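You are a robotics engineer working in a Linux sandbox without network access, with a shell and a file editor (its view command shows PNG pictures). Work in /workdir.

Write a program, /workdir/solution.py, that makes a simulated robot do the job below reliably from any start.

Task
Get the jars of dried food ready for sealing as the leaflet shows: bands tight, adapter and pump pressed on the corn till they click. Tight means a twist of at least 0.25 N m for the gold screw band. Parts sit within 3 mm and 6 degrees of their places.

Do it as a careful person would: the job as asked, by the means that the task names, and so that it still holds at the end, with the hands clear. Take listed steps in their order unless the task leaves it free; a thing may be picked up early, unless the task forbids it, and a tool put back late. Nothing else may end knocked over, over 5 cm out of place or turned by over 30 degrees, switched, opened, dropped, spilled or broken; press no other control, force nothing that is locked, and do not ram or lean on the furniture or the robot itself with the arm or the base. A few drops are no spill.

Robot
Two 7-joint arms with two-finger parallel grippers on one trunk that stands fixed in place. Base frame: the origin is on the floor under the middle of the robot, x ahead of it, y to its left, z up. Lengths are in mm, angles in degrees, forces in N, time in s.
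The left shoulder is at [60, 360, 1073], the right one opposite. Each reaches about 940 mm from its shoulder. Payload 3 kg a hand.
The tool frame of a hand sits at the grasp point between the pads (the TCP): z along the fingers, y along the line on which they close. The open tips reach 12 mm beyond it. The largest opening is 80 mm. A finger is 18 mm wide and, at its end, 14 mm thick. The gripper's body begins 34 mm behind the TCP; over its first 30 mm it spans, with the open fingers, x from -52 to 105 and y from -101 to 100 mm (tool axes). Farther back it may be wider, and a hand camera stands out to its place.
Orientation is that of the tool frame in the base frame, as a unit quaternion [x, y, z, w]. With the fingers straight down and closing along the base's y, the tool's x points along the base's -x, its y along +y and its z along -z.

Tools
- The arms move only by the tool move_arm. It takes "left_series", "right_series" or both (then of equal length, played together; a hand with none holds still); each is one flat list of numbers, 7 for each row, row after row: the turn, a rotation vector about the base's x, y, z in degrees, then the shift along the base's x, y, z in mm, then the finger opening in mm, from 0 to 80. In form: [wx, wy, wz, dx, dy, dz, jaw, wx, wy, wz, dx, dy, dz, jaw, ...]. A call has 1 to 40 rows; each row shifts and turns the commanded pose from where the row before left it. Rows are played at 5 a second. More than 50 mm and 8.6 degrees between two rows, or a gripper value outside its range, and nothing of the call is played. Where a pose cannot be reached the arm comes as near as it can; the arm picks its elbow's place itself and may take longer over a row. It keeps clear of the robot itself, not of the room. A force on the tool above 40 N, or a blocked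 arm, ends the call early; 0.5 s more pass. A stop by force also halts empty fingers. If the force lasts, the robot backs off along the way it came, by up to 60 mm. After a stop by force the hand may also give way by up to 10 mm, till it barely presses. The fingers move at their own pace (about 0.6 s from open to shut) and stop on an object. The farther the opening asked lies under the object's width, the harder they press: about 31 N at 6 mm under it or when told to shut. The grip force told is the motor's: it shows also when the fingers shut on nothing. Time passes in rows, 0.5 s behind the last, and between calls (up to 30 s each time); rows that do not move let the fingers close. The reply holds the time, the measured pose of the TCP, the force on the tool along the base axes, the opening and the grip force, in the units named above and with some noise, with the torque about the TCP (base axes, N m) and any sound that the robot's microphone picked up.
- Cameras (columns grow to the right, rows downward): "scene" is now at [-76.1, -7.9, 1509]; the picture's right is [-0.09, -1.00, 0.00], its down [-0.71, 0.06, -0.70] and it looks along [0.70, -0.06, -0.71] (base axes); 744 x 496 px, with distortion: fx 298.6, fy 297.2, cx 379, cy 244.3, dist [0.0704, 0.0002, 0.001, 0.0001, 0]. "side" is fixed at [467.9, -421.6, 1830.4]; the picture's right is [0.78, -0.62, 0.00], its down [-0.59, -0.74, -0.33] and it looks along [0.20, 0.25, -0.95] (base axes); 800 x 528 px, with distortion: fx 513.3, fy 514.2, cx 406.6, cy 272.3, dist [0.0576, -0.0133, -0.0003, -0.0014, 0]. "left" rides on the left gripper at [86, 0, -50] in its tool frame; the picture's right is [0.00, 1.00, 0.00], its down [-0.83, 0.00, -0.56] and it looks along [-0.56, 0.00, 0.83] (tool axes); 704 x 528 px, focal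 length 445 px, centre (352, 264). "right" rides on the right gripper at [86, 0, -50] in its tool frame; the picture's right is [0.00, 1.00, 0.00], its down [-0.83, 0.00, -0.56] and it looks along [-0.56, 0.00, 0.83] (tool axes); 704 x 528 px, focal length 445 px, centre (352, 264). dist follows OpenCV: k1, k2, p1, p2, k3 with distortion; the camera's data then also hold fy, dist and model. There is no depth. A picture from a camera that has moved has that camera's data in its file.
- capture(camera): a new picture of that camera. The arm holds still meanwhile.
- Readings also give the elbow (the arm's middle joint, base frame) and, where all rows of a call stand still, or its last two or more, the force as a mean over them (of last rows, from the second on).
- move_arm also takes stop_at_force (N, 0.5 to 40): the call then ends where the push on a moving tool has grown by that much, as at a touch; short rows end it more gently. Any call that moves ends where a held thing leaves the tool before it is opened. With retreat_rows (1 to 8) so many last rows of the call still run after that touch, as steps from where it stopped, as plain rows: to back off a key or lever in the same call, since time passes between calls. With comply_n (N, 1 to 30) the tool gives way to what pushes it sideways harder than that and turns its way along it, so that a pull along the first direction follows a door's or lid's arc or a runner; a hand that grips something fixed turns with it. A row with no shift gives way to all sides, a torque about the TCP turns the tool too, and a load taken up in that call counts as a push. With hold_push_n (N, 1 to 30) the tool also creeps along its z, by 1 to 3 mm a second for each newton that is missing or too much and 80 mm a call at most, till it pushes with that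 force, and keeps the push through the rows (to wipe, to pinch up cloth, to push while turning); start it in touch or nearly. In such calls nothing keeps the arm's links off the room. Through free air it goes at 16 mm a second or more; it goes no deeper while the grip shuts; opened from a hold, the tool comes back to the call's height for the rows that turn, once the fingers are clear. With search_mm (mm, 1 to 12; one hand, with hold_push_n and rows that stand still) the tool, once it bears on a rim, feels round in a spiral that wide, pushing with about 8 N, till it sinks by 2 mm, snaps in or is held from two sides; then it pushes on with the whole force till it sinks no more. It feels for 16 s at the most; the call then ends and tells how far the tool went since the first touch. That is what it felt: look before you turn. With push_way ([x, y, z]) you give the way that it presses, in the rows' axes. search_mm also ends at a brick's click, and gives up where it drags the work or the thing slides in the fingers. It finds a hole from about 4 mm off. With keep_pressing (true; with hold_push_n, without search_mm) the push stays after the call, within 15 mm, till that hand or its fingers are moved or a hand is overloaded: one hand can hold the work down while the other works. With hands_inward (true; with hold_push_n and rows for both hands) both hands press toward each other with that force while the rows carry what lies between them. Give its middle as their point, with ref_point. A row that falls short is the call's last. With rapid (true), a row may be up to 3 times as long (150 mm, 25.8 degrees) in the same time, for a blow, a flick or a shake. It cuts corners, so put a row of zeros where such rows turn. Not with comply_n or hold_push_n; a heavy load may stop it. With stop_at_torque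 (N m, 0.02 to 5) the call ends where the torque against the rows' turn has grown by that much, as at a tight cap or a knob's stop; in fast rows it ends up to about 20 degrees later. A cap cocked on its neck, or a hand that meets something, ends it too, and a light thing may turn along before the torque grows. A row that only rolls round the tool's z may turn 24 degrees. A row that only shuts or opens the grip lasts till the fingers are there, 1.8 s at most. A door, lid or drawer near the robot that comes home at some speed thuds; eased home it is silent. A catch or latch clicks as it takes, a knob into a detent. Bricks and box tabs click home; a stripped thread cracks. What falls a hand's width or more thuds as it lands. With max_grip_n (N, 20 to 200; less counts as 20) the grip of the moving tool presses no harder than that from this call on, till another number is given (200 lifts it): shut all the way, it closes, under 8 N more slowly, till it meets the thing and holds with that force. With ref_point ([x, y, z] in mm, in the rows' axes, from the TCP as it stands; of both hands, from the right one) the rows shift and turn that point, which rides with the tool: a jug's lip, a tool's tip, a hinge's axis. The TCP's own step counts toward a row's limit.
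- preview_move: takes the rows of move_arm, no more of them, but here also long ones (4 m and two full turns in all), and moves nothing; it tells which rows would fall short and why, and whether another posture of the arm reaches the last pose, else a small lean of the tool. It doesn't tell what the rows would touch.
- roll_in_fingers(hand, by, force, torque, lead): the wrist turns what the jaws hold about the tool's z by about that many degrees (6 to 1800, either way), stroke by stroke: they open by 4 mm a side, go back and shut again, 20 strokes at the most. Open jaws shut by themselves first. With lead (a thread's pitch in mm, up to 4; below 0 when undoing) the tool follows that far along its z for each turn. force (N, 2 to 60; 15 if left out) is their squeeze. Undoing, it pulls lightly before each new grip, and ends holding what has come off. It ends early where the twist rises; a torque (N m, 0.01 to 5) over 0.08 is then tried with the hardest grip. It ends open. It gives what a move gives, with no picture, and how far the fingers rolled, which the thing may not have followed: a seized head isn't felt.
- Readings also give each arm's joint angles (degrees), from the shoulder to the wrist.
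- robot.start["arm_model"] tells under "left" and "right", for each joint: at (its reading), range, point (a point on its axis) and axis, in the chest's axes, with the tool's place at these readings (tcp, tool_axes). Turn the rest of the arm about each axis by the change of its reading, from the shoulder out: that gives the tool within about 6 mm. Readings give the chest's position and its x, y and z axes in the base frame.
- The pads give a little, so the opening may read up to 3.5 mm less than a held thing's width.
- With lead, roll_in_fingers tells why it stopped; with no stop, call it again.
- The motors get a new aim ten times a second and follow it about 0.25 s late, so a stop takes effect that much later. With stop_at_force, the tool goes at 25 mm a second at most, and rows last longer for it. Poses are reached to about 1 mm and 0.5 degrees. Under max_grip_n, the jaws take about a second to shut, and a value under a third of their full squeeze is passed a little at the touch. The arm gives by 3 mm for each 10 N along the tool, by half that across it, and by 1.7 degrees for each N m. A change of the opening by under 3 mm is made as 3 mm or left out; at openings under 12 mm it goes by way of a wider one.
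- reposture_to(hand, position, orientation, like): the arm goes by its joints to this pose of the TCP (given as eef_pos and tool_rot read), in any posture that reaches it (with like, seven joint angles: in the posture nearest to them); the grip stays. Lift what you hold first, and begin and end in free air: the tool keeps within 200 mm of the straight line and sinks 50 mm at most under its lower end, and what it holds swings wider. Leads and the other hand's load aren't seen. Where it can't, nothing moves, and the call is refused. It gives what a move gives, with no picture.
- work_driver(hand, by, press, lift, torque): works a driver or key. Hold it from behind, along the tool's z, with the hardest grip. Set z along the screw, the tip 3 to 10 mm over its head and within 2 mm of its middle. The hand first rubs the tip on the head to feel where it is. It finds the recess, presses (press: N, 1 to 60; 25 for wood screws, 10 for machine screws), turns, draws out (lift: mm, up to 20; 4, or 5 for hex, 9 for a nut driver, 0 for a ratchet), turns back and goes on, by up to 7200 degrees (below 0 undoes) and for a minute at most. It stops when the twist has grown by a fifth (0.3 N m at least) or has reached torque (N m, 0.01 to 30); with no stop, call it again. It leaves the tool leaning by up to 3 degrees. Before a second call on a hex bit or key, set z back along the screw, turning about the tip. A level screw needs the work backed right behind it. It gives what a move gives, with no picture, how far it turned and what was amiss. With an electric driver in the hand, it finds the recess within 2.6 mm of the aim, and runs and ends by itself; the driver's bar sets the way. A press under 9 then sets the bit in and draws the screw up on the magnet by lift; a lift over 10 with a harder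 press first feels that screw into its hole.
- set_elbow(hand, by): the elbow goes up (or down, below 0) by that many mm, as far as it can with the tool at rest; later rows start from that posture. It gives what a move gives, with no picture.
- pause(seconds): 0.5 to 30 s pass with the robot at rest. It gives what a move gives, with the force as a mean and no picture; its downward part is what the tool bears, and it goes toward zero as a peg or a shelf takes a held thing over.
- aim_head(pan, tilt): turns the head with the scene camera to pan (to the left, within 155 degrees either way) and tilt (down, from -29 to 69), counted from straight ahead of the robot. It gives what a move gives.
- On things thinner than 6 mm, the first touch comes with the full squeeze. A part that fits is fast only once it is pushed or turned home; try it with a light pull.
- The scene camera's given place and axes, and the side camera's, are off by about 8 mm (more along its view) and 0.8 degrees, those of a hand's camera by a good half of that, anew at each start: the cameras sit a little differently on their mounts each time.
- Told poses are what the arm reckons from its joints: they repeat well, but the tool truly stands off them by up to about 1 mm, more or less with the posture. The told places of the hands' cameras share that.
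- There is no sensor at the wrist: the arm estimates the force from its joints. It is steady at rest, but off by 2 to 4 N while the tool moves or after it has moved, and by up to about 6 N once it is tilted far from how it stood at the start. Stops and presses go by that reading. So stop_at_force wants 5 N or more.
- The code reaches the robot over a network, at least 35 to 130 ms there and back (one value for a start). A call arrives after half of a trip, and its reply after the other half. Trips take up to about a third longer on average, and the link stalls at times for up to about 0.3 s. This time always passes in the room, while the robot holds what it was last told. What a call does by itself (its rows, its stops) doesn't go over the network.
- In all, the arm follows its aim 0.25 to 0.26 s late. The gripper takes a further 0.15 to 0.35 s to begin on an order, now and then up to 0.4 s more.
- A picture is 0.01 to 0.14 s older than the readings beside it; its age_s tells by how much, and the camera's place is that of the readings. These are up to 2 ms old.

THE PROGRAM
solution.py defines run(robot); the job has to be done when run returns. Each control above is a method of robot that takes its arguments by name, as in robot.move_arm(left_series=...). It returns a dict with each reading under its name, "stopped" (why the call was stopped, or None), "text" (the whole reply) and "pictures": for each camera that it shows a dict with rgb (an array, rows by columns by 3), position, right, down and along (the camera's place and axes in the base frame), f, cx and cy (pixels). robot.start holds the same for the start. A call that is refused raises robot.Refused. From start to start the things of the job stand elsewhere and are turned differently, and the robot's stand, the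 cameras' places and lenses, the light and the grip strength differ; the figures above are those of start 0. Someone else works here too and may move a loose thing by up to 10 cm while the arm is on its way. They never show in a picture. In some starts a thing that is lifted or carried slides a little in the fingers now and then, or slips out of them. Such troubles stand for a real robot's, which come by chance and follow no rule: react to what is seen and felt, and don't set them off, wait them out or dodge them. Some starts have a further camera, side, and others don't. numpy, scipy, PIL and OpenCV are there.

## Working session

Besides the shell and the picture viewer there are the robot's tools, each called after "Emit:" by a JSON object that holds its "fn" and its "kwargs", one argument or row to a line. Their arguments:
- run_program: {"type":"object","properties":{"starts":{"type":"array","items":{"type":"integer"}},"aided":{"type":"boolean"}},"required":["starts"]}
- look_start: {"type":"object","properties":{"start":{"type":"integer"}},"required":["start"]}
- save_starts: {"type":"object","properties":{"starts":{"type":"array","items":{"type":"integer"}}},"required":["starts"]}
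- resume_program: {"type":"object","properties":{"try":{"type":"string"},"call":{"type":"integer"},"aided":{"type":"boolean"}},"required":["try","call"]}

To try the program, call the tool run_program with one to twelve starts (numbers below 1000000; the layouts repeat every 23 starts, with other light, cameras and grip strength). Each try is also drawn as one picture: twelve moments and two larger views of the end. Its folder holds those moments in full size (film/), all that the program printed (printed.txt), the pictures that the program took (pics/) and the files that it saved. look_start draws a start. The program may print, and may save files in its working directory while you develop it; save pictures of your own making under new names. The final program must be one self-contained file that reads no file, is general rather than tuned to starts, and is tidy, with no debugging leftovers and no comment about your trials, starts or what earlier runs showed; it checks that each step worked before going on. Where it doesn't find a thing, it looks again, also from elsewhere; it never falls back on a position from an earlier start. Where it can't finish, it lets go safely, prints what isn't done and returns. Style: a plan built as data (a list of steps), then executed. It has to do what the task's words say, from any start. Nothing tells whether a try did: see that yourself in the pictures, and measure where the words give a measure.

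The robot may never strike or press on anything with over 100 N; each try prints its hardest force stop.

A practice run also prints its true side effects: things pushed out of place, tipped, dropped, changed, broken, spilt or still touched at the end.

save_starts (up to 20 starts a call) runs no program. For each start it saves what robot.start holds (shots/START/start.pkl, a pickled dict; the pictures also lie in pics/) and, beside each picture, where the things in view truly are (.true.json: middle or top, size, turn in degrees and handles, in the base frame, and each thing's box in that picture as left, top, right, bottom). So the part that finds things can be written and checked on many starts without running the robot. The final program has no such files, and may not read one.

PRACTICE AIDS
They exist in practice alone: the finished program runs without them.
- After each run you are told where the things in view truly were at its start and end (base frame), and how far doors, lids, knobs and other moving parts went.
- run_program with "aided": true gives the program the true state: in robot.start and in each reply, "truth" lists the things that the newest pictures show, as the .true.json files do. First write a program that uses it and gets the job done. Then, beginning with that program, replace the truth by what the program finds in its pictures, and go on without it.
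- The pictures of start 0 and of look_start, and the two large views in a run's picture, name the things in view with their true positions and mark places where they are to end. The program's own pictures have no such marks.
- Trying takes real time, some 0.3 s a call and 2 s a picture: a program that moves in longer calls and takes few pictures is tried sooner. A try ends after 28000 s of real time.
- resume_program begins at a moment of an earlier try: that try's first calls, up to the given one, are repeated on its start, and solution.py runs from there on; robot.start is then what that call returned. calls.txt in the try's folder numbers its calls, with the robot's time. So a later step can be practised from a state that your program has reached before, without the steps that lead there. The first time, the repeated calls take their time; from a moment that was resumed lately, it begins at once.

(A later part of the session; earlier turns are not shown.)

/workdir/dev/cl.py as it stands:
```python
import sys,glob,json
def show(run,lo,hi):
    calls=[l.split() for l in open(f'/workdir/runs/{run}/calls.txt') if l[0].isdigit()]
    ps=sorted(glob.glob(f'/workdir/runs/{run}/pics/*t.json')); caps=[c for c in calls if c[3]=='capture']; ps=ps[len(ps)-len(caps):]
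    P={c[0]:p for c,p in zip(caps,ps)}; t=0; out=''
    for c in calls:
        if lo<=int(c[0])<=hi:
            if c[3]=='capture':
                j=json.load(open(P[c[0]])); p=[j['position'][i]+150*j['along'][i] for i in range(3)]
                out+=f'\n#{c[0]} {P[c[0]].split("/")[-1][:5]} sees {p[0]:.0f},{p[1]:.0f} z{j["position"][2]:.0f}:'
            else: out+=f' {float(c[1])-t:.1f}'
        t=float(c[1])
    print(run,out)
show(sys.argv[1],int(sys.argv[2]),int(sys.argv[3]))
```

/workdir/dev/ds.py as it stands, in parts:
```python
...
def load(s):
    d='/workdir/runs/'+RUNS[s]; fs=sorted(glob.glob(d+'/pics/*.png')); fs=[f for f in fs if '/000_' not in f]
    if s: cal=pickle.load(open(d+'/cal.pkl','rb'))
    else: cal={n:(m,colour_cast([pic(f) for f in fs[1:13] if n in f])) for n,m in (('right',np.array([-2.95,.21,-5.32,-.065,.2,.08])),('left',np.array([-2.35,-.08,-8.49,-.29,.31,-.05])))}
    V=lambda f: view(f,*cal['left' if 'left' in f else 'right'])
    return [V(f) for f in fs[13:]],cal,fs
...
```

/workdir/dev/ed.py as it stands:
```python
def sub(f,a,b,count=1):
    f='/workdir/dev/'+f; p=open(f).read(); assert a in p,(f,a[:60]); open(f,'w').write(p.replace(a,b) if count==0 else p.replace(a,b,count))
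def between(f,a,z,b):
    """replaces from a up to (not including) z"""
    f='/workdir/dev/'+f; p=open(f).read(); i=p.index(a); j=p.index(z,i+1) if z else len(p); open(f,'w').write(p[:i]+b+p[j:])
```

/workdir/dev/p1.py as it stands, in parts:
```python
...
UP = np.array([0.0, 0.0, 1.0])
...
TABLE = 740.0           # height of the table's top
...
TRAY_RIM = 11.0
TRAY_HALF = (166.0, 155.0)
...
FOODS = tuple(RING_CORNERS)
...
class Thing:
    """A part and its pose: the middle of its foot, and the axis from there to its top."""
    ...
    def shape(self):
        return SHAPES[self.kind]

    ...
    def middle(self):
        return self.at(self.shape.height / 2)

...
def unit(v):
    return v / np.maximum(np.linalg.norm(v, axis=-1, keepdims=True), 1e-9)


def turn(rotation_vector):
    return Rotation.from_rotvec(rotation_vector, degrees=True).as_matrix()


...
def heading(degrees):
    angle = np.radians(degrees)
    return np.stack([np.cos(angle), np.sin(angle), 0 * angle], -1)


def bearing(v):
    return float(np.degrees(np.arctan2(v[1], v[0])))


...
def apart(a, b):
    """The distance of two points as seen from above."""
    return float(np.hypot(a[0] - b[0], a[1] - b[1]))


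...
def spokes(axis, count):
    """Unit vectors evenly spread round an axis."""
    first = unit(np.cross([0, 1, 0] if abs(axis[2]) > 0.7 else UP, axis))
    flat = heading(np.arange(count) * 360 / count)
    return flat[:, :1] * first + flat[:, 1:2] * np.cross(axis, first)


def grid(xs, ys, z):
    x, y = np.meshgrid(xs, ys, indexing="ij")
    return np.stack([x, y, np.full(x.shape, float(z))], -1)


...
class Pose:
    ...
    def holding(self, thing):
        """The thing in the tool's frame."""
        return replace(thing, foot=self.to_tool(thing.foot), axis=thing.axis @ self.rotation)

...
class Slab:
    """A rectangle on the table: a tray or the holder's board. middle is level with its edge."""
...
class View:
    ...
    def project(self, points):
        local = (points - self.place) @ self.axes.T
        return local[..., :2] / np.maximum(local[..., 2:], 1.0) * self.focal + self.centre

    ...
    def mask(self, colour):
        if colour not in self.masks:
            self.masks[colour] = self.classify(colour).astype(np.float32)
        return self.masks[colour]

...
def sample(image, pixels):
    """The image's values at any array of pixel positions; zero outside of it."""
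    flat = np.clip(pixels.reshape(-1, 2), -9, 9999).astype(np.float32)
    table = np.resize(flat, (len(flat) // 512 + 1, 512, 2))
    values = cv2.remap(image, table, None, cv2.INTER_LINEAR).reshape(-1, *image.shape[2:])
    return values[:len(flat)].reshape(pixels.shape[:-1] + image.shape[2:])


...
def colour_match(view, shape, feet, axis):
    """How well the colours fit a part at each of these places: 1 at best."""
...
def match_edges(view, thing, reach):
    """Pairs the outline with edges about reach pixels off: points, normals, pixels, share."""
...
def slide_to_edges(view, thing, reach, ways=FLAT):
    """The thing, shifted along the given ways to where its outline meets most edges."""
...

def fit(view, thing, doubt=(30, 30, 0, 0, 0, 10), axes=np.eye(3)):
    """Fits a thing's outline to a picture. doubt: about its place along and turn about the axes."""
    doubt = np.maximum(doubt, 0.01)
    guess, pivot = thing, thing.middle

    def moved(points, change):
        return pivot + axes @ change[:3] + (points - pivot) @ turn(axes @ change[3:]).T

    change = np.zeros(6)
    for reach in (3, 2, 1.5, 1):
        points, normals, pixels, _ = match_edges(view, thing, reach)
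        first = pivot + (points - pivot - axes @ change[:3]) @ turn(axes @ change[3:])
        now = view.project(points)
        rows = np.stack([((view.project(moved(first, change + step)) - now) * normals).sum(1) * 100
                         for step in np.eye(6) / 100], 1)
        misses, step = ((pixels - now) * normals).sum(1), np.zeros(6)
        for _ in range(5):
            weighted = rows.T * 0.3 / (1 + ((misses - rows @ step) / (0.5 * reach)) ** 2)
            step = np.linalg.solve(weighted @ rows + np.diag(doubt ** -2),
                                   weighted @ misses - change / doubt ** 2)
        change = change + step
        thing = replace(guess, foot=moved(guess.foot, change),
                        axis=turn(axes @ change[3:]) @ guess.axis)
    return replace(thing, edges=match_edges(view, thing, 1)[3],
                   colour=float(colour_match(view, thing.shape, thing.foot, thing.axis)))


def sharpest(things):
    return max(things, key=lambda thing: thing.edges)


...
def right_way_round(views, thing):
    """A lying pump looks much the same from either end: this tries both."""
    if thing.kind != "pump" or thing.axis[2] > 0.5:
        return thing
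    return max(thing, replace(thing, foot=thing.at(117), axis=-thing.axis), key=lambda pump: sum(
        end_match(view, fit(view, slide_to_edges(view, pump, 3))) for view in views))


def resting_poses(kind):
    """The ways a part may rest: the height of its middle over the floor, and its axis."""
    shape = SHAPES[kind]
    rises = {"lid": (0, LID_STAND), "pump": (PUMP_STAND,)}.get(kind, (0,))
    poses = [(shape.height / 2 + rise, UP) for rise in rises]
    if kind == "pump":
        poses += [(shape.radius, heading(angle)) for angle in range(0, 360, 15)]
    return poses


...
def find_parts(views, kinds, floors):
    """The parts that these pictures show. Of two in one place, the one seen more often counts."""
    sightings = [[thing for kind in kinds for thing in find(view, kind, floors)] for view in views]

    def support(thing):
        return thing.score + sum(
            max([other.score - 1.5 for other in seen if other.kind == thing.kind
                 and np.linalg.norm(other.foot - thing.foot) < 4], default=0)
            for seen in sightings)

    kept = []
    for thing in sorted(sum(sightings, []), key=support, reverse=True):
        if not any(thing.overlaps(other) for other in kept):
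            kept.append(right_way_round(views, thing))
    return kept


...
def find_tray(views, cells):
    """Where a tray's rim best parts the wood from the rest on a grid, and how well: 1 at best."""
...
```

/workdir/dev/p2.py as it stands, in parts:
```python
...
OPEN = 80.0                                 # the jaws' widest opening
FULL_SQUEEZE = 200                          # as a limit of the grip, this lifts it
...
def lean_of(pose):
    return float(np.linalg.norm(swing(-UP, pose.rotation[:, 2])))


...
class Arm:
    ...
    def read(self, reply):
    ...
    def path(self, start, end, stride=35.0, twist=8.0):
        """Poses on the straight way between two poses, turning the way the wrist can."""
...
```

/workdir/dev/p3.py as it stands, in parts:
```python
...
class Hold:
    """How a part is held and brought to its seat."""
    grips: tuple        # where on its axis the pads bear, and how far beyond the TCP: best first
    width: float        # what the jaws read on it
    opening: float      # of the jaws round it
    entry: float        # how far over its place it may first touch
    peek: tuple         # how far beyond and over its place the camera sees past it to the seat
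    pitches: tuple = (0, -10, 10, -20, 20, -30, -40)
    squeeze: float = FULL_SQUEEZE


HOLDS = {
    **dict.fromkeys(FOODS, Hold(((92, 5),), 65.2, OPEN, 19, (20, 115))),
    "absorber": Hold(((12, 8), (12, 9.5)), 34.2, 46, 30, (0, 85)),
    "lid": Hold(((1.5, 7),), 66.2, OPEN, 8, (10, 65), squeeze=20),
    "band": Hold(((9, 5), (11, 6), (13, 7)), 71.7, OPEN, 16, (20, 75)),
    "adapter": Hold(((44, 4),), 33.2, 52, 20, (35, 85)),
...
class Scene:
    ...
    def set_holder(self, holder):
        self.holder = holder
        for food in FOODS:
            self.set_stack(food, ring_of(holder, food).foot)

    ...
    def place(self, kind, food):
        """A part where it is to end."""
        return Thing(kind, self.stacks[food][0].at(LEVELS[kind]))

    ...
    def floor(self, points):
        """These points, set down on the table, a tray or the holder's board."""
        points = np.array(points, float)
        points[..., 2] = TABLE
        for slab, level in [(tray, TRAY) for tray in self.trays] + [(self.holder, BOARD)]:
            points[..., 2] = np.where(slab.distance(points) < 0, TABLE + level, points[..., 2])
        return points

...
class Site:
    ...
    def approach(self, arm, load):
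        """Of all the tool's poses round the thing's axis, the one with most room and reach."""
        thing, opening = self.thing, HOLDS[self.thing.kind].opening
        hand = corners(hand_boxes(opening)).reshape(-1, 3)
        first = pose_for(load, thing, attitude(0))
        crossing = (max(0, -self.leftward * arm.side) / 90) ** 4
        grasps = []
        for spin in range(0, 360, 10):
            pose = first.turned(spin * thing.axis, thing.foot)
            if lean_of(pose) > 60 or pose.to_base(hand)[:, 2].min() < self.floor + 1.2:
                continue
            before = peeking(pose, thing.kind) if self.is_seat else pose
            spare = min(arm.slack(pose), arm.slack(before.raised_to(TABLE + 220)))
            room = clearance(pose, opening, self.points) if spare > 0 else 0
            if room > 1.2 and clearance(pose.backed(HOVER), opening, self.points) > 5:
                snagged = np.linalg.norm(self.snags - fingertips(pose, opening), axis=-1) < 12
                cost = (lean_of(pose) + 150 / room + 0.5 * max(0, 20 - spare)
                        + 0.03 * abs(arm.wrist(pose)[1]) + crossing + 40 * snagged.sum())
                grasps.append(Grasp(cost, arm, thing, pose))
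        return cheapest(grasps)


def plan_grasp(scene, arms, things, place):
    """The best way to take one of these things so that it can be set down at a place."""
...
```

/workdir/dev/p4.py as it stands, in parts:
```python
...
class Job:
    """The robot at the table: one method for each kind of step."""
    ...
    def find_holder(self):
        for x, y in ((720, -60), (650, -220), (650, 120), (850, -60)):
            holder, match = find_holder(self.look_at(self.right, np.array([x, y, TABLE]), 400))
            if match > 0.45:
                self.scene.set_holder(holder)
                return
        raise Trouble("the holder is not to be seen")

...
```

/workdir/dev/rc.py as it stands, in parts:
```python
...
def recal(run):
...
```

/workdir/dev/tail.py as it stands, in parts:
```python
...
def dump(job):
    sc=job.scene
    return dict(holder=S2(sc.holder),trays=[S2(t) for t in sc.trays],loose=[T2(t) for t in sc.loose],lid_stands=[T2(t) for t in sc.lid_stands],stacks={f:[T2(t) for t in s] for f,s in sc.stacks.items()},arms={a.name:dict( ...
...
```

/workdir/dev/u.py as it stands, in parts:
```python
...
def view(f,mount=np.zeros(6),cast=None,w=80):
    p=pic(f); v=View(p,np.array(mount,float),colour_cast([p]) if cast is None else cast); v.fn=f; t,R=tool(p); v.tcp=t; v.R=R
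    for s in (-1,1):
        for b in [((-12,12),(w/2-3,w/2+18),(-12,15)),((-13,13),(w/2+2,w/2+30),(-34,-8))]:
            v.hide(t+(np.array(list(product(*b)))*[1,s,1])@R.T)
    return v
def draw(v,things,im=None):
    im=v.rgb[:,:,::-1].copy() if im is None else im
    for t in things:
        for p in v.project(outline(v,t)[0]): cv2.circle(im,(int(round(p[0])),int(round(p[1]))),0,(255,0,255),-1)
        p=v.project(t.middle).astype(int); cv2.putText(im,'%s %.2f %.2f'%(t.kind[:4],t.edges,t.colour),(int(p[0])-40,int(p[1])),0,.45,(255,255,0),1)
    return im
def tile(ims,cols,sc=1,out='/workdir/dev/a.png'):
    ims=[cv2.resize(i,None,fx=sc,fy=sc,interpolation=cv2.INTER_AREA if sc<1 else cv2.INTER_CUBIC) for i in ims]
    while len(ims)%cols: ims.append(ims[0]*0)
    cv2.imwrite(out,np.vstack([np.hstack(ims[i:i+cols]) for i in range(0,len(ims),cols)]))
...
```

View /workdir/dev/m.png

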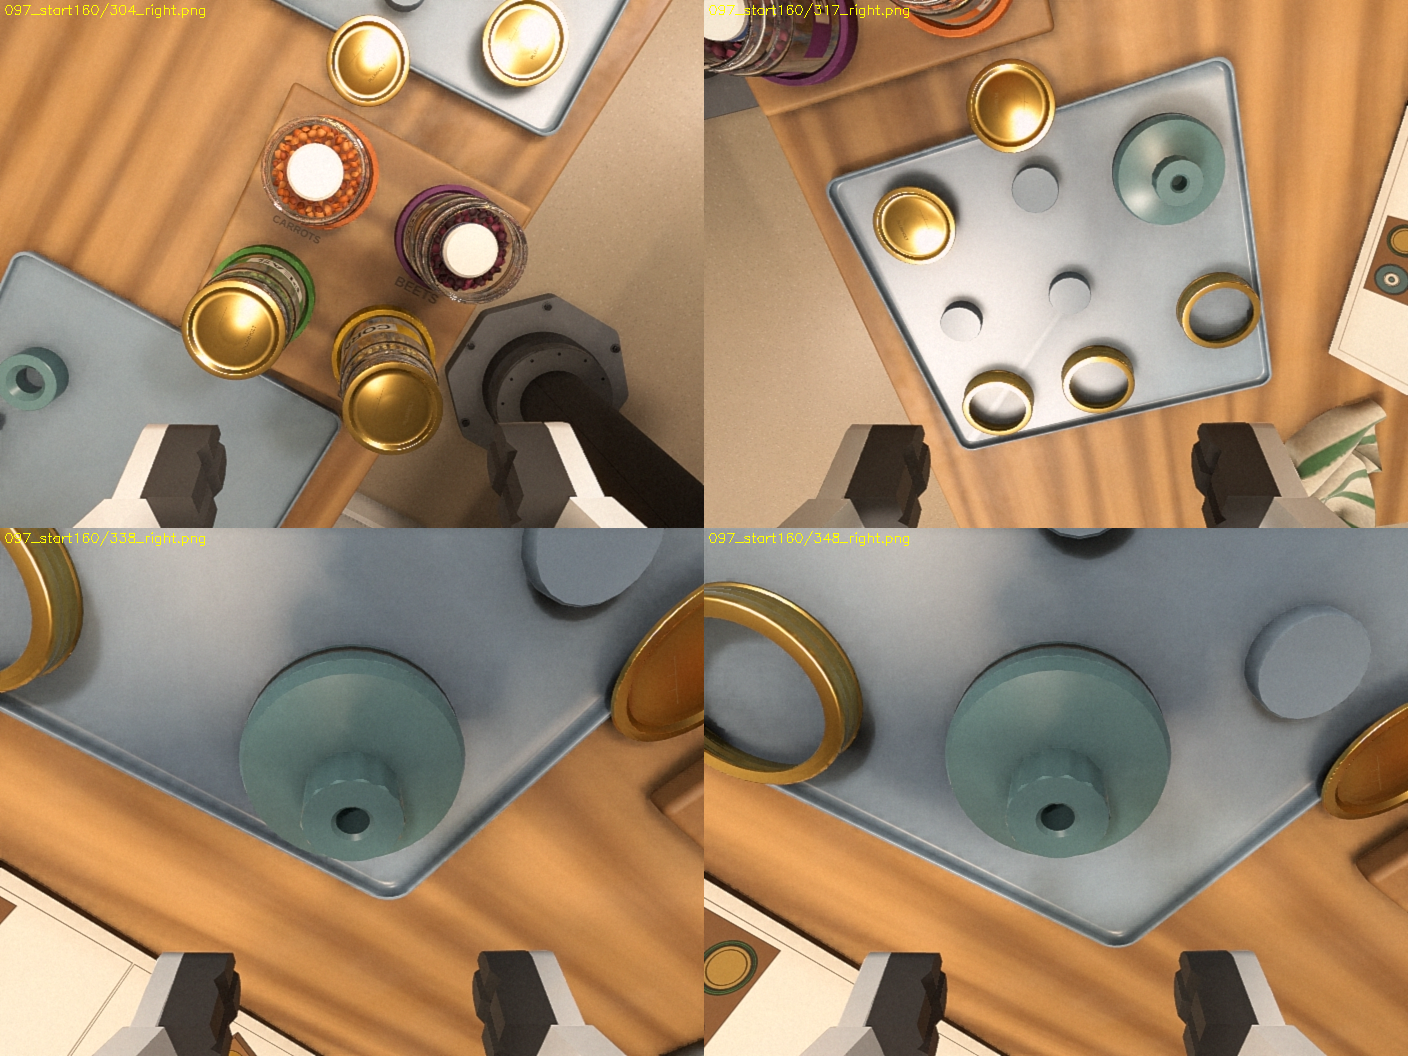

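```bash
cd /workdir
cat dev/mk.py dev/rc.py dev/lk.py; ls runs | grep -E "051_start110|079_start144|079_start139|092_start31"; ls runs/051_start110 runs/079_start139 runs/079_start144; cat runs/079_start139/printed.txt
```

```text
import sys,json,argparse
a=argparse.ArgumentParser(); a.add_argument('run',nargs='?'); a.add_argument('title',nargs='?'); a.add_argument('--stop'); a.add_argument('--extra'); a.add_argument('--final',action='store_true'); a=a.parse_args()
D='/workdir/dev/'; s=''.join(open(D+f'p{i}.py').read() for i in (1,2,3,4))
if not a.final:
    r=a.run and [d for d in map(json.loads,open(f'/workdir/runs/{a.run}/steps.jsonl')) if a.title in d['title']][0]
    if r: print('resume at call',r['call'],r['title'])
    s+=open(D+'tail.py').read()+f'\nRESUME={r!r}\nSTOP={a.stop!r}\n'+(open(D+a.extra).read() if a.extra else '')
compile(s,'s','exec'); open('/workdir/solution.py','w').write(s)
"""recalibrates from the pictures of a final run"""
exec(open('/workdir/dev/lk.py').read())
def recal(run):
    P=f'/workdir/runs/{run}/pics/'; out={}
    fs=sorted(glob.glob(P+'*t.png'),key=lambda f:int(os.path.basename(f).split('_')[0])); fs=[f for f in fs if not os.path.basename(f).startswith('000')]
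    R=[f for f in fs if 'right' in f]; L=[f for f in fs if 'left' in f]
    p=pic(R[0]); holder=find_holder(View(p,np.zeros(6),colour_cast([p])))[0]
    for name,F in (('right',R[1:7]),('left',L[:6])):
        ps=[pic(f) for f in F]; cast=colour_cast(ps)
        mount,holder,n,e=calibrate([View(p,np.zeros(6),cast) for p in ps],holder); out[name]=(mount,cast); print(name,mount,n,e)
    return lambda n: View(pic(P+n+'.png'),*out[n.split('_')[1]])
"""replays the looks of a run offline"""
import json,glob,sys,time,os
exec(''.join(open(f'/workdir/dev/p{i}.py').read() for i in (1,2,3,4)))
np.set_printoptions(precision=1,suppress=True,linewidth=170)
_t=open('/workdir/dev/tail.py').read(); exec(_t[_t.index('KIND='):_t.index('class Spy')]); exec(_t[_t.index('def T2'):_t.index('def hook')])
class O: pass
SPY=O()
def pic(f):
    d=json.load(open(f[:-4]+'.json')); d={k:(np.array(v) if isinstance(v,list) else v) for k,v in d.items()}; d['rgb']=cv2.imread(f)[:,:,::-1].copy(); return d
def looks(run): return {d['n']:d for d in map(json.loads,open(f'/workdir/runs/{run}/looks.jsonl'))}
import pickle; _r=O(); _r.start=pickle.load(open('/workdir/shots/0/start.pkl','rb')); _r.start['pictures']={k:{'rgb':np.full((9,9,3),99,np.uint8)} for k in ('left','right')}
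def look(run,n):
    d=looks(run)[n]; job=Job(_r); restore(job,d['state']); a=getattr(job,d['arm']); a.pose=a.aim=Pose(*map(np.array,d['pose'])); a.width=d['width']
    fs=sorted(glob.glob(f'/workdir/runs/{run}/pics/*t.png'),key=lambda f:int(os.path.basename(f).split('_')[0])); ns=list(looks(run)); p=pic(fs[ns.index(n)-len(ns)]); _r.capture=lambda camera:{'pictures':{camera:p}}
    SPY.truth=d['truth']; return job,a,a.look()
def true(kind,near):
    c=min((np.array(q['centre']) for q in SPY.truth if KIND.get(q['name'],'pump' if 'pump' in q['name'] else '')==kind),key=lambda c:np.linalg.norm(c-near))
    return Thing(kind,c-SHAPES[kind].height/2*UP)
def draw(v,things=(),im=None,col=(255,0,255)):
    im=v.rgb[:,:,::-1].copy() if im is None else im
    for t in things:
        for p in v.project(outline(v,t)[0] if isinstance(t,Thing) else t.skin()): cv2.circle(im,(int(round(p[0])),int(round(p[1]))),1,col,-1)
    return im
def tile(ims,cols,sc=1,out='/workdir/dev/a.png'):
    ims=[cv2.resize(i,None,fx=sc,fy=sc,interpolation=cv2.INTER_AREA if sc<1 else cv2.INTER_CUBIC) for i in ims]
    while len(ims)%cols: ims.append(ims[0]*0)
    cv2.imwrite(out,np.vstack([np.hstack(ims[i:i+cols]) for i in range(0,len(ims),cols)]))
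051_start110
079_start139
079_start144
092_start31
runs/051_start110:
calls.txt
film.png
printed.txt
solution.py

runs/079_start139:
calls.txt
film
film.png
pics
printed.txt
solution.py

runs/079_start144:
calls.txt
film
film.png
pics
printed.txt
solution.py
lay a lid on the carrots: the lid slipped out of the fingers
The jars are ready for sealing.
```

```bash
cd /workdir && python dev/cl.py 079_start139 215 300 | cut -c1-100; python dev/cl.py 079_start144 190 270 | cut -c1-100
```

```text
079_start139  1.4 1.4
#217 251_r sees 578,-99 z979: 4.5
#219 253_r sees 571,-477 z882: 3.6 1.8 1.0 3.3
#224 258_r sees 592,-208 z980: 1.9 1.7 1.4 1.4
#229 264_r sees 585,-215 z980: 4.2
#231 266_r sees 677,-376 z881: 3.7 2.0 1.0 1.9 1.4 2.4
#238 273_r sees 660,-190 z1134: 5.4 4.8
#241 277_l sees 708,36 z1104: 4.1
#243 279_l sees 635,169 z1104: 4.0
#245 281_l sees 773,230 z1104: 2.0
#247 283_l sees 632,172 z1113: 10.7 4.6
#250 287_r sees 751,-344 z1106: 4.1
#252 289_r sees 629,-432 z1107: 4.1
#254 291_r sees 727,-547 z1107: 2.1
#256 293_r sees 611,-485 z1116: 13.1
#258 296_r sees 677,-376 z881: 3.7 1.8 1.0 3.8
#263 301_r sees 699,-87 z980: 2.0 1.4 1.8 1.4
#268 306_r sees 693,-94 z979: 3.8
#270 308_r sees 572,-377 z880: 3.7 2.0 1.0 3.2
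#275 314_r sees 706,-201 z980: 2.1 1.7 1.4 1.4
#280 319_r sees 699,-208 z980: 6.3
#282 321_r sees 778,-527 z876: 3.8 1.9 1.0 4.7
#287 326_r sees 591,-85 z984: 1.8 1.2
#290 330_r sees 579,-98 z917: 1.8 1.3
#293 333_r sees 578,-99 z982: 5.1 3.6 1.7 1.0 8.6 0.8 0.8
079_start144  4.2
#191 224_r sees 740,-93 z983: 1.9 1.0 2.0 1.8 0.7 0.8 1.0 2.0
#200 233_r sees 743,-92 z984: 4.1
#202 235_r sees 645,-327 z882: 3.6 1.8 0.9 3.9
#207 241_r sees 638,34 z980: 1.9 1.4 1.6 1.3
#212 246_r sees 631,29 z979: 3.9
#214 248_r sees 646,-228 z882: 3.6 1.8 1.0 2.6
#219 254_r sees 632,-80 z980: 1.8 1.7 1.2 1.4
#224 259_r sees 625,-88 z979: 3.7
#226 261_r sees 540,-327 z882: 3.7 1.8 0.9 4.0 1.2 1.8
#233 269_r sees 709,-67 z1134: 4.9 4.6
#236 272_l sees 723,157 z1105: 4.1
#238 274_l sees 630,274 z1104: 4.0
#240 276_l sees 755,359 z1104: 2.0
#242 278_l sees 621,298 z1113: 10.7 4.6
#245 282_r sees 734,-219 z1105: 4.0
#247 284_r sees 627,-328 z1107: 4.0
#249 286_r sees 744,-424 z1106: 2.0
#251 288_r sees 621,-360 z1116: 13.5 4.6
#254 292_l sees 724,157 z1104: 4.0
#256 294_l sees 628,274 z1104: 4.0
#258 296_l sees 753,359 z1104: 2.0
#260 298_l sees 620,298 z1114: 2.2
#262 300_l sees 620,104 z1113: 3.3
#264 302_l sees 860,69 z1113: 3.8
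#266 304_l sees 829,369 z1112: 2.4
#268 306_l sees 600,410 z1114: 16.0 4.6
```

View /workdir/dev/t110.png

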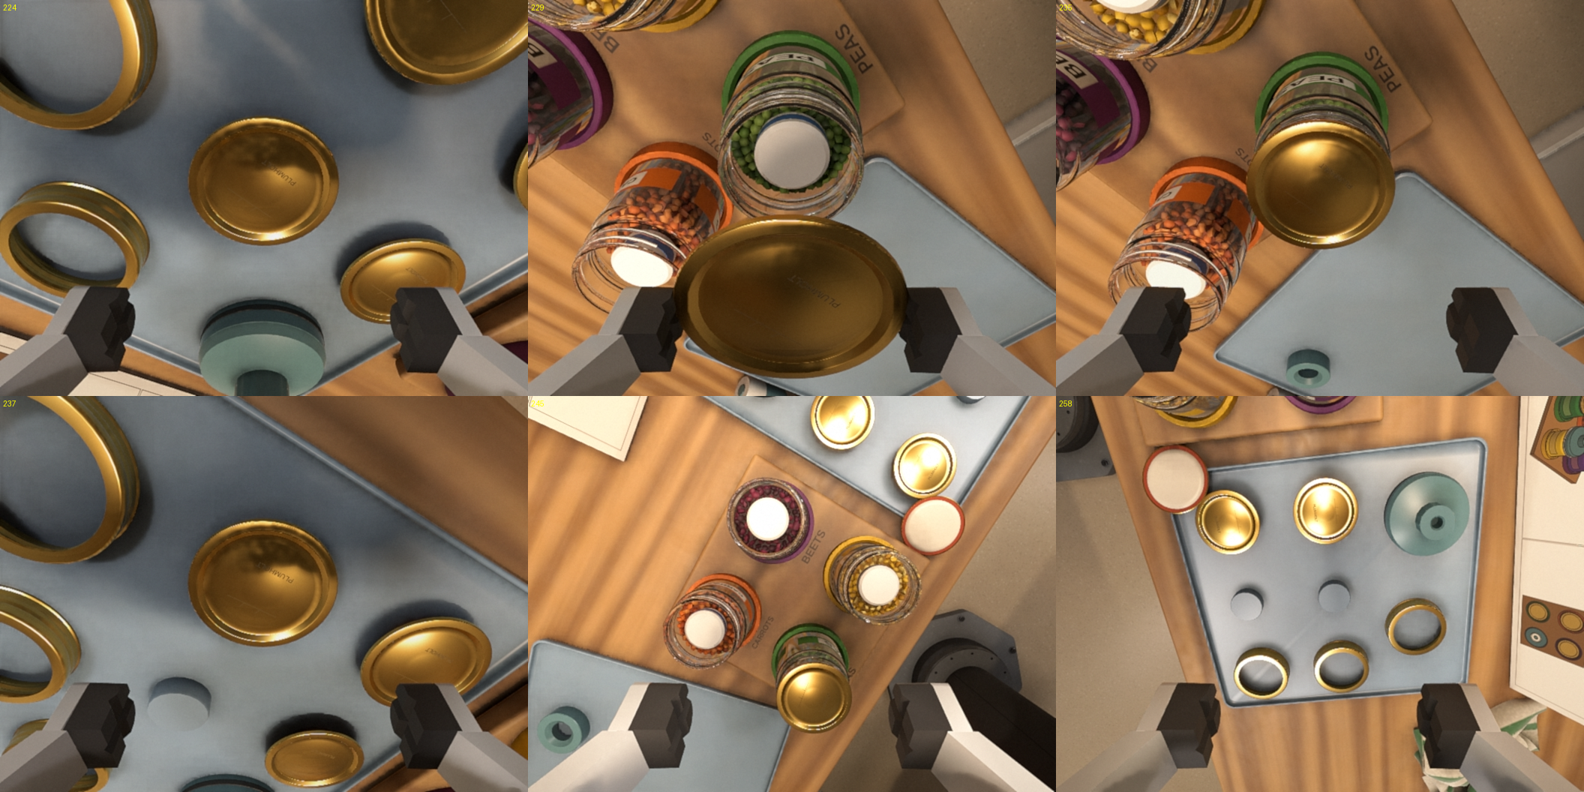

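```bash
cd /workdir && cat > dev/t50.py <<'E'
exec(open('/workdir/dev/rc.py').read())
V=recal('097_start160')
names=['317_right','319_right','321_right','323_right']
views=[V(n) for n in names]
job=Job(_r); sc=job.scene
h=find_holder(V('304_right'))[0]; sc.set_holder(h); print(h)
cells=lambda step,z: grid(np.arange(400,1060,step),h.middle[1]-320+np.arange(-340,340,step),z)
tray,m=find_tray(views,cells(2,TABLE+TRAY_RIM)); sc.trays=[tray]; print(tray,m)
floors=sc.floor(cells(5,0).reshape(-1,3))
parts=find_parts(views,('lid','band','adapter','absorber'),floors)
for t in parts: print(t.kind,t.middle,round(t.edges,2),round(t.colour,2))
lid=min((t for t in parts if t.kind=='lid'),key=lambda t:apart(t.foot,(721,-299)))
for n in ['304_right']+names:
    v=V(n)
    for d in ((30,30,0,0,0,10),(30,30,5,5,5,10),(30,30,10,15,15,10)):
        t=fit(v,slide_to_edges(v,lid,8),d); t=fit(v,t,d); print(n,d,t.middle,'tilt %.1f @%.0f'%(t.tilt,bearing(t.axis)),round(t.edges,2),round(t.colour,2))
pickle.dump((h.middle,h.yaw,tray.middle,tray.yaw,[(t.kind,t.foot,t.axis) for t in parts]),open('/workdir/dev/s160.pkl','wb'))
E
python dev/t50.py
```

```text
right [-0.9 -3.5  1.1  0.3 -0.  -0.2] 20 0.314385091086023
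left [ 2.3  3.7 -8.1 -0.2 -0.4 -0.2] 18 0.2660914162246737
Slab(middle=array([ 648., -152.,  759.]), yaw=272, half=(118.0, 115.0))
Slab(middle=array([ 732., -466.,  751.]), yaw=4, half=(166.0, 155.0)) 0.7467293520268298
adapter [ 829.4 -373.5  769.9] 1.13 0.92
band [ 859.7 -510.7  752.9] 1.02 1.0
lid [ 620.5 -373.5  757.9] 1.04 0.9
band [ 739.7 -564.2  752.9] 1.03 1.0
band [ 636.7 -572.4  752.9] 0.95 0.75
lid [ 720.2 -301.8  753.5] 0.74 0.82
absorber [ 549.7 -200.5  767. ] 0.84 0.64
304_right (30, 30, 0, 0, 0, 10) [ 721.3 -300.5  753.5] tilt 0.0 @105 0.9 0.57
304_right (30, 30, 5, 5, 5, 10) [ 721.6 -303.9  744.9] tilt 7.5 @-149 1.06 0.56
304_right (30, 30, 10, 15, 15, 10) [ 721.4 -304.3  742.9] tilt 10.6 @-167 1.07 0.54
317_right (30, 30, 0, 0, 0, 10) [ 722.5 -301.3  753.5] tilt 0.0 @167 0.62 0.77
317_right (30, 30, 5, 5, 5, 10) [ 721.4 -300.9  746.5] tilt 12.3 @93 1.05 0.79
317_right (30, 30, 10, 15, 15, 10) [ 721.6 -300.7  748.2] tilt 15.6 @96 1.04 0.81
319_right (30, 30, 0, 0, 0, 10) [ 720.2 -301.8  753.5] tilt 0.0 @86 0.74 0.82
319_right (30, 30, 5, 5, 5, 10) [ 720.9 -301.3  751.4] tilt 2.2 @120 0.78 0.83
319_right (30, 30, 10, 15, 15, 10) [ 721.6 -300.8  749.8] tilt 3.2 @141 0.77 0.82
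321_right (30, 30, 0, 0, 0, 10) [ 720.8 -304.3  753.5] tilt 0.0 @-16 0.58 0.46
321_right (30, 30, 5, 5, 5, 10) [ 721.2 -301.9  750.4] tilt 3.5 @0 0.57 0.49
321_right (30, 30, 10, 15, 15, 10) [ 721.2 -300.8  749.7] tilt 4.0 @-14 0.57 0.47
323_right (30, 30, 0, 0, 0, 10) [ 720.1 -303.9  753.5] tilt 0.0 @91 0.54 0.69
323_right (30, 30, 5, 5, 5, 10) [ 721.4 -301.6  748.3] tilt 3.7 @150 0.61 0.68
323_right (30, 30, 10, 15, 15, 10) [ 722.  -300.2  745.9] tilt 5.5 @167 0.6 0.67
```

```bash
cd /workdir && cat dev/ed.py && python - <<'E'
import sys; sys.path.insert(0,'dev')
from ed import sub
sub('dev/p3.py','''    squeeze: float = FULL_SQUEEZE

''','''    squeeze: float = FULL_SQUEEZE
    gap: float = 1.2    # the least room between the fingertips and the floor

''')
sub('dev/p3.py','''"lid": Hold(((1.5, 7),), 66.2, OPEN, 8, (10, 65), squeeze=20),''','''"lid": Hold(((1.5, 7), (1.5, 9), (1.5, 10.8)), 66.2, OPEN, 8, (10, 65), squeeze=20, gap=0.2),''')
sub('dev/p3.py','''        thing, opening = self.thing, HOLDS[self.thing.kind].opening
''','''        thing, hold = self.thing, HOLDS[self.thing.kind]
        opening = hold.opening
''')
sub('dev/p3.py','''< self.floor + 1.2:''','''< self.floor + hold.gap:''')
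E
cat > dev/t51.py <<'E'
exec(open('/workdir/dev/rc.py').read())
hm,hy,tm,ty,parts=pickle.load(open('/workdir/dev/s160.pkl','rb'))
job=Job(_r); sc=job.scene; sc.set_holder(Slab(hm,hy)); sc.trays=[Slab(tm,ty,TRAY_HALF),Slab(np.array([700,130,751.]),0,TRAY_HALF)]
for f in FOODS: sc.stacks[f]+=[sc.place(k,f) for k in (f,'absorber')+(('lid',) if f!='beets' else ())]
sc.lid_stands=[Thing('lid stand',np.array([x,y,744.4])) for x,y in ((621,-374),(628,-473),(724,-366),(732,-465))]
sc.loose=[Thing(*p) for p in parts if p[0] in('band','adapter')]
seen=[Thing(*p) for p in parts if p[0]=='lid' and p[1][1]>-320][0]
ax=turn([-14,0,0])@UP
for name,lid in (('seen',seen),('true',Thing('lid',np.array([721,-299,749.])-1.5*ax,ax))):
    g=plan_grasp(sc,job.arms,[lid],sc.place('lid','beets')); print(name,g.cost,g.arm and (g.arm.name,g.pose.position,lean_of(g.pose),bearing(g.pose.rotation[:,1]),g.pose.holding(lid).foot))
E
python dev/t51.py
```

```text
def sub(f,a,b,count=1):
    f='/workdir/dev/'+f; p=open(f).read(); assert a in p,(f,a[:60]); open(f,'w').write(p.replace(a,b) if count==0 else p.replace(a,b,count))
def between(f,a,z,b):
    """replaces from a up to (not including) z"""
    f='/workdir/dev/'+f; p=open(f).read(); i=p.index(a); j=p.index(z,i+1) if z else len(p); open(f,'w').write(p[:i]+b+p[j:])
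seen inf None
true 126.4561639871099 ('right', array([ 721.1, -299.7,  756. ]), 6.042348900113042, -177.5930486507795, array([0.5, 0. , 8.4]))Traceback (most recent call last):
  File "<stdin>", line 3, in <module>
  File "/workdir/dev/ed.py", line 2, in sub
    f='/workdir/dev/'+f; p=open(f).read(); assert a in p,(f,a[:60]); open(f,'w').write(p.replace(a,b) if count==0 else p.replace(a,b,count))
                           ~~~~^^^
FileNotFoundError: [Errno 2] No such file or directory: '/workdir/dev/dev/p3.py'
```

```bash
cd /workdir && python - <<'E'
import sys; sys.path.insert(0,'dev')
from ed import sub,between
sub('p3.py','''    squeeze: float = FULL_SQUEEZE

''','''    squeeze: float = FULL_SQUEEZE
    gap: float = 1.2    # the least room between the fingertips and the floor

''')
sub('p3.py','''"lid": Hold(((1.5, 7),), 66.2, OPEN, 8, (10, 65), squeeze=20),''','''"lid": Hold(((1.5, 7), (1.5, 9), (1.5, 10.8)), 66.2, OPEN, 8, (10, 65), squeeze=20, gap=0.2),''')
sub('p3.py','''        thing, opening = self.thing, HOLDS[self.thing.kind].opening
''','''        thing, hold = self.thing, HOLDS[self.thing.kind]
        opening = hold.opening
''')
sub('p3.py','''< self.floor + 1.2:''','''< self.floor + hold.gap:''')
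between('p1.py','def fit(view','def sharpest','''def fit(view, thing, doubt=(30, 30, 0, 0, 0, 10), axes=np.eye(3), more_views=()):
    """Fits a thing's outline to a picture. doubt: about its place along and turn about the axes."""
    doubt = np.maximum(doubt, 0.01)
    guess, pivot = thing, thing.middle

    def moved(points, change):
        return pivot + axes @ change[:3] + (points - pivot) @ turn(axes @ change[3:]).T

    def equations(view, reach):
        points, normals, pixels, _ = match_edges(view, thing, reach)
        first = pivot + (points - pivot - axes @ change[:3]) @ turn(axes @ change[3:])
        now = view.project(points)
        rows = np.stack([((view.project(moved(first, change + step)) - now) * normals).sum(1) * 100
                         for step in np.eye(6) / 100], 1)
        return rows, ((pixels - now) * normals).sum(1)

    change = np.zeros(6)
    for reach in (3, 2, 1.5, 1):
        rows, misses = map(np.concatenate, zip(*(equations(v, reach) for v in (view, *more_views))))
        step = np.zeros(6)
        for _ in range(5):
            weighted = rows.T * 0.3 / (1 + ((misses - rows @ step) / (0.5 * reach)) ** 2)
            step = np.linalg.solve(weighted @ rows + np.diag(doubt ** -2),
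                                   weighted @ misses - change / doubt ** 2)
        change = change + step
        thing = replace(guess, foot=moved(guess.foot, change),
                        axis=turn(axes @ change[3:]) @ guess.axis)
    return replace(thing, edges=match_edges(view, thing, 1)[3],
                   colour=float(colour_match(view, thing.shape, thing.foot, thing.axis)))


''')
sub('p1.py','''def resting_poses(kind):''','''def settled(views, thing):
    """A part that has fallen may lean on something. This tries if all pictures then fit better."""
    def clarity(part):
        return np.mean(sorted(match_edges(view, part, 1)[3] for view in views)[-3:])

    if clarity(thing) > 0.85:
        return thing
    axes = [turn(15 * way) @ thing.axis for way in spokes(thing.axis, 8)]
    guesses = [Thing(thing.kind, thing.middle + rise * UP - axis * thing.shape.height / 2, axis)
               for axis, rise in product(axes, (-5, 6))]
    leaning = max((fit(views[0], guess, (30, 30, 10, 10, 10, 10), more_views=views[1:])
                   for guess in guesses), key=clarity)
    if clarity(leaning) < max(clarity(thing) + 0.15, 0.8):
        return thing
    return replace(leaning, edges=clarity(leaning))


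def resting_poses(kind):''')
sub('p1.py','kept.append(right_way_round(views, thing))','kept.append(settled(views, right_way_round(views, thing)))')
E
cat > dev/t52.py <<'E'
exec(open('/workdir/dev/rc.py').read())
_settled=settled
def settled(views,t):
    cl=lambda p:np.mean(sorted(match_edges(v,p,1)[3] for v in views)[-3:])
    t0=time.time(); o=_settled(views,t)
    if cl(t)<=0.85: print('  ',t.kind,t.middle,'e%.2f cl %.2f'%(t.edges,cl(t)),'-> LEAN %s tilt %.1f@%.0f cl %.2f'%(o.middle,o.tilt,bearing(o.axis),cl(o)) if o is not t else '','%.1fs'%(time.time()-t0))
    return o
def surv(run,names,side,hold):
    V=recal(run); views=[V(n) for n in names]
    job=Job(_r); sc=job.scene; h=find_holder(V(hold))[0]; sc.set_holder(h)
    cells=lambda step,z: grid(np.arange(400,1060,step),h.middle[1]+side*320+np.arange(-340,340,step),z)
    tray,m=find_tray(views,cells(2,TABLE+TRAY_RIM)); sc.trays=[tray]
    return find_parts(views,(*HOLDS,'stand'),sc.floor(cells(5,0).reshape(-1,3)))
if __name__=='__main__' and len(sys.argv)==1:
    for names in (['317_right','319_right','321_right','323_right'],['418_right','420_right','422_right','424_right']): surv('097_start160',names,-1,'304_right')
else:
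    for run in sys.argv[1:]:
        fs=sorted(glob.glob(f'/workdir/runs/{run}/pics/*t.png'),key=lambda f:int(os.path.basename(f).split('_')[0])); fs=[os.path.basename(f)[:-4] for f in fs][2:]
        R=[f for f in fs if 'right' in f]; L=[f for f in fs if 'left' in f]; print(run)
        _p=print
        for names,side in ((R[7:11],-1),(L[6:10],1)): surv(run,names,side,R[0])
E
python dev/t52.py | grep -v -E "^(left|right) \["; python dev/t51.py; (python dev/t52.py 097_start159 097_start16{1,2,3,4,5} > /tmp/a.txt & python dev/t52.py 097_start16{6,7,8,9} 097_start170 097_start160 > /tmp/b.txt; wait); cat /tmp/a.txt /tmp/b.txt | grep -v -E "^(left|right) \["
```

```text
   lid [ 720.2 -301.8  753.5] e0.74 cl 0.59 -> LEAN [ 721.6 -300.4  749.7] tilt 17.5@93 cl 0.97 0.5s
   absorber [ 549.7 -200.5  767. ] e0.84 cl 0.35  0.4s
   band [ 861.5 -510.6  752.9] e1.02 cl 0.79 -> LEAN [ 861.2 -511.3  750.5] tilt 2.1@-42 cl 1.03 0.4s
   absorber [ 550.7 -201.2  767. ] e0.92 cl 0.39  0.4s
   lid [ 720.4 -301.5  741.5] e0.91 cl 0.65 -> LEAN [ 721.2 -300.7  746.2] tilt 10.0@99 cl 0.89 0.5s
seen 136.0885633913781 ('right', array([ 720.2, -301.8,  764.3]), 7.271353188516118e-05, 159.99999999995842, array([-0. , -0. , 12.3]))
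true 126.4561639871099 ('right', array([ 721.1, -299.7,  756. ]), 6.042348900113042, -177.5930486507795, array([0.5, 0. , 8.4]))
097_start159
   band [ 592.6 -529.4  752.9] e0.92 cl 0.83 -> LEAN [ 591.8 -529.5  751.1] tilt 1.0@-84 cl 1.01 0.5s
   pump [949.1 280.7 760.2] e1.14 cl 0.74  0.5s
097_start161
097_start162
097_start163
   band [ 799.9 -462.2  752.9] e1.01 cl 0.81 -> LEAN [ 800.4 -463.7  751.1] tilt 0.5@-18 cl 1.02 0.4s
   band [ 581.2 -479.6  752.9] e0.96 cl 0.83 -> LEAN [ 580.6 -479.6  751.4] tilt 1.5@-98 cl 0.99 0.4s
   pump [825.8 244.3 764.6] e1.02 cl 0.77 -> LEAN [826.2 243.5 764.5] tilt 90.7@118 cl 0.93 0.5s
   absorber [836.5 312.9 752.4] e0.94 cl 0.83  0.4s
   absorber [663.8 312.8 752.4] e1.07 cl 0.78  0.3s
097_start164
   absorber [510.4 120.3 748. ] e1.04 cl 0.76 -> LEAN [511.2 120.6 749. ] tilt 4.9@162 cl 0.94 0.4s
097_start165
   band [546.7 250.2 752.9] e0.70 cl 0.36  0.4s
097_start166
   pump [856.9 335.8 764.6] e1.08 cl 0.64  0.6s
097_start167
   adapter [ 764.4 -300.   769.9] e1.10 cl 0.77  0.6s
   lid [ 645.7 -224.6  757.9] e1.05 cl 0.80 -> LEAN [ 645.8 -224.8  754.3] tilt 6.3@-52 cl 0.96 0.6s
   band [ 541.  -424.2  752.9] e0.97 cl 0.68 -> LEAN [ 539.8 -424.9  753.4] tilt 3.0@-45 cl 0.86 0.5s
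   absorber [602.9 387.9 752.4] e1.12 cl 0.84  0.4s
   absorber [508.7 410.7 752.4] e1.11 cl 0.80  0.4s
097_start168
   absorber [881.9 324.3 752.4] e0.90 cl 0.84  0.4s
   stand [854.1 254.5 753.9] e0.76 cl 0.67  0.5s
097_start169
   absorber [675.  368.5 752.4] e1.05 cl 0.83  0.3s
097_start170
   absorber [830.9 430.1 752.4] e0.95 cl 0.81  0.4s
   absorber [666.3 427.6 752.4] e0.83 cl 0.74  0.4s
097_start160
   band [ 861.5 -511.2  752.9] e1.03 cl 0.82 -> LEAN [ 861.  -511.6  751.1] tilt 0.5@79 cl 1.02 0.4s
   band [ 739.8 -564.2  752.9] e1.03 cl 0.80 -> LEAN [ 740.3 -565.4  751.2] tilt 1.1@-58 cl 1.02 0.4s
```

```bash
cd /workdir && python - <<'E'
import sys; sys.path.insert(0,'dev')
from ed import sub,between
sub('p1.py','''    if clarity(leaning) < max(clarity(thing) + 0.15, 0.8):
        return thing
''','''    if clarity(leaning) < max(clarity(thing) + 0.15, 0.8) or leaning.axis @ thing.axis > 0.99:
        return thing
''')
E
cat > dev/t53.py <<'E'
exec(open('/workdir/dev/rc.py').read())
V=recal('097_start163')
fs=sorted(glob.glob(f'/workdir/runs/097_start163/pics/*t.png'),key=lambda f:int(os.path.basename(f).split('_')[0])); fs=[os.path.basename(f)[:-4] for f in fs]
names=fs[fs.index('085_right'):][:25]; print(names)
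v=V('085_right')
best=sharpest(fit(v,slide_to_edges(v,Thing('peas',np.array([694,-72,803.])-49*a,a),6),(30,30,2,8,8,10)) for a in heading(np.arange(0,360,10)))
print(best.middle,best.tilt,bearing(best.axis),best.edges)
vs=[V(n) for n in names]
best=fit(v,best,(30,30,10,10,10,10),more_views=vs[1:]); print(best.middle,best.tilt,bearing(best.axis),best.edges)
ims=[]
for n,w in zip(names,vs):
    c=w.project(best.middle).astype(int); e=match_edges(w,best,1)[3]
    im=draw(w,[best]); m=w.mask('peas')*w.mask('grainy'); im2=w.rgb[:,:,::-1].copy(); im2[w.mask('peas')>0]=(255,0,0); im2[m>0]=(0,0,255)
    if 20<c[0]<690 and 20<c[1]<510:
        im=np.vstack([cv2.getRectSubPix(i,(180,180),(float(c[0]),float(c[1]))) for i in (im,im2)]); cv2.putText(im,'%s %.2f'%(n,e),(2,12),0,.45,(0,255,255)); ims.append(im)
tile(ims[:12],6,1.5)
E
python dev/t53.py; sed -n '/def classify/,/^def sample/p' dev/p1.py
```

```text
right [-2.9 -0.3  3.6  0.   0.   0. ] 21 0.30465562153643044
left [ 1.9  0.7 -2.1 -0.2  0.4  0.1] 20 0.23065575569838628
['085_right', '089_left', '091_left', '093_left', '096_left', '100_right', '102_right', '105_right', '107_right', '111_left', '113_left', '116_left', '118_left', '120_left', '122_left', '124_left', '127_left', '131_right', '133_right', '135_right', '137_right', '140_right', '142_right', '144_right', '146_right']
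[699.7 -74.8 802.8] 92.1391065062194 -22.43621958776499 0.5501930501930502
[698.3 -74.  802.1] 94.88714973971636 -22.655205615185494 0.5212355212355213
    def classify(self, colour):
        light = self.lab[..., 0]
        if colour == "grainy":
            along, across = (slope[..., 0] / (light + 15) for slope in self.slopes)
            xx, yy, xy = (cv2.GaussianBlur(m, (0, 0), 4)
                          for m in (along * along, across * across, along * across))
            return xx + yy - np.hypot(xx - yy, 2 * xy) > 0.0004
        if colour == "bright":
            around = cv2.blur(cv2.blur(light, (111, 111)), (111, 111))
            return self.mask("white") * (light > np.minimum(1.08 * around, 98))
        if colour == "white":
            warm = (abs(wrap(self.hue + 60)) < 70) & (self.saturation < 0.17)
            return ((warm | (self.saturation < 0.11)) & (light > 25)) | (self.rgb.min(-1) > 232)
        low, high, pale, deep = COLOURS[colour]
        return (((self.hue - low) % 360 < high - low)
                & (self.saturation > pale) & (self.saturation < deep))


def sample(image, pixels):
```

View /workdir/dev/a.png

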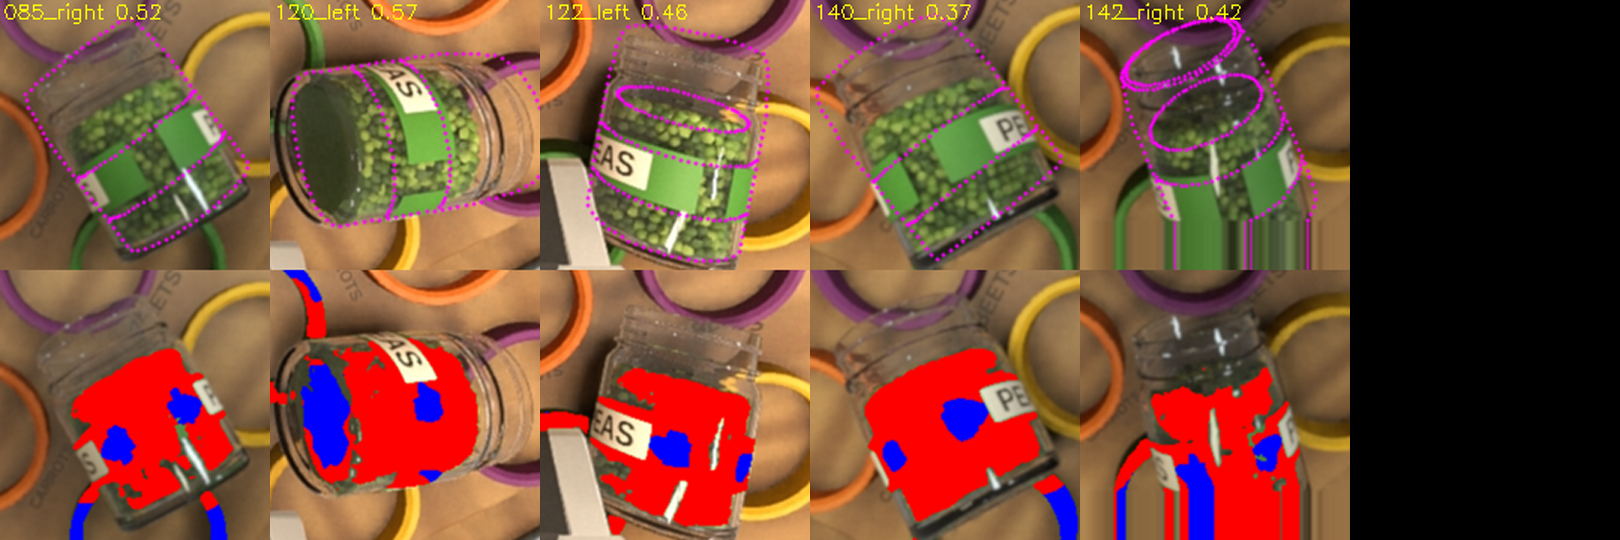

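```bash
cd /workdir && cat > dev/t54.py <<'E'
exec(open('/workdir/dev/rc.py').read())
V=recal('097_start163')
def unwrap(v,t,r):
    out=spokes(t.axis,360); k=(unit(v.place-t.middle)@out.T).argmax(); out=np.roll(out,180-k,0)[100:260]
    H=np.arange(105,-5,-0.25); P=t.foot+H[:,None,None]*t.axis+r*out[None]
    im=sample(v.rgb[:,:,::-1].copy(),v.project(P)); im=cv2.resize(im,(260,len(H)))
    for h in range(0,101,10): y=int((105-h)*4); cv2.line(im,(0,y),(14,y),(0,255,255)); cv2.putText(im,str(h),(16,y+4),0,.4,(0,255,255))
    return im
a=unit(heading(-22.6)+[0,0,-.07]); L=Thing('peas',np.array([694,-72,803.])-49*a,a)
ims=[unwrap(V(n),L,36.6) for n in ('085_right','140_right','122_left')]
ims+=[unwrap(V('075_left'),Thing(k,np.array(p)),36.6) for k,p in (('peas',(591,235,744.4)),('corn',(591,135,744.4)),('beets',(695,235,744.4)))]
tile(ims,6)
E
python dev/t54.py
```

```text
right [-2.9 -0.3  3.6  0.   0.   0. ] 21 0.30465562153643044
left [ 1.9  0.7 -2.1 -0.2  0.4  0.1] 20 0.23065575569838628
```

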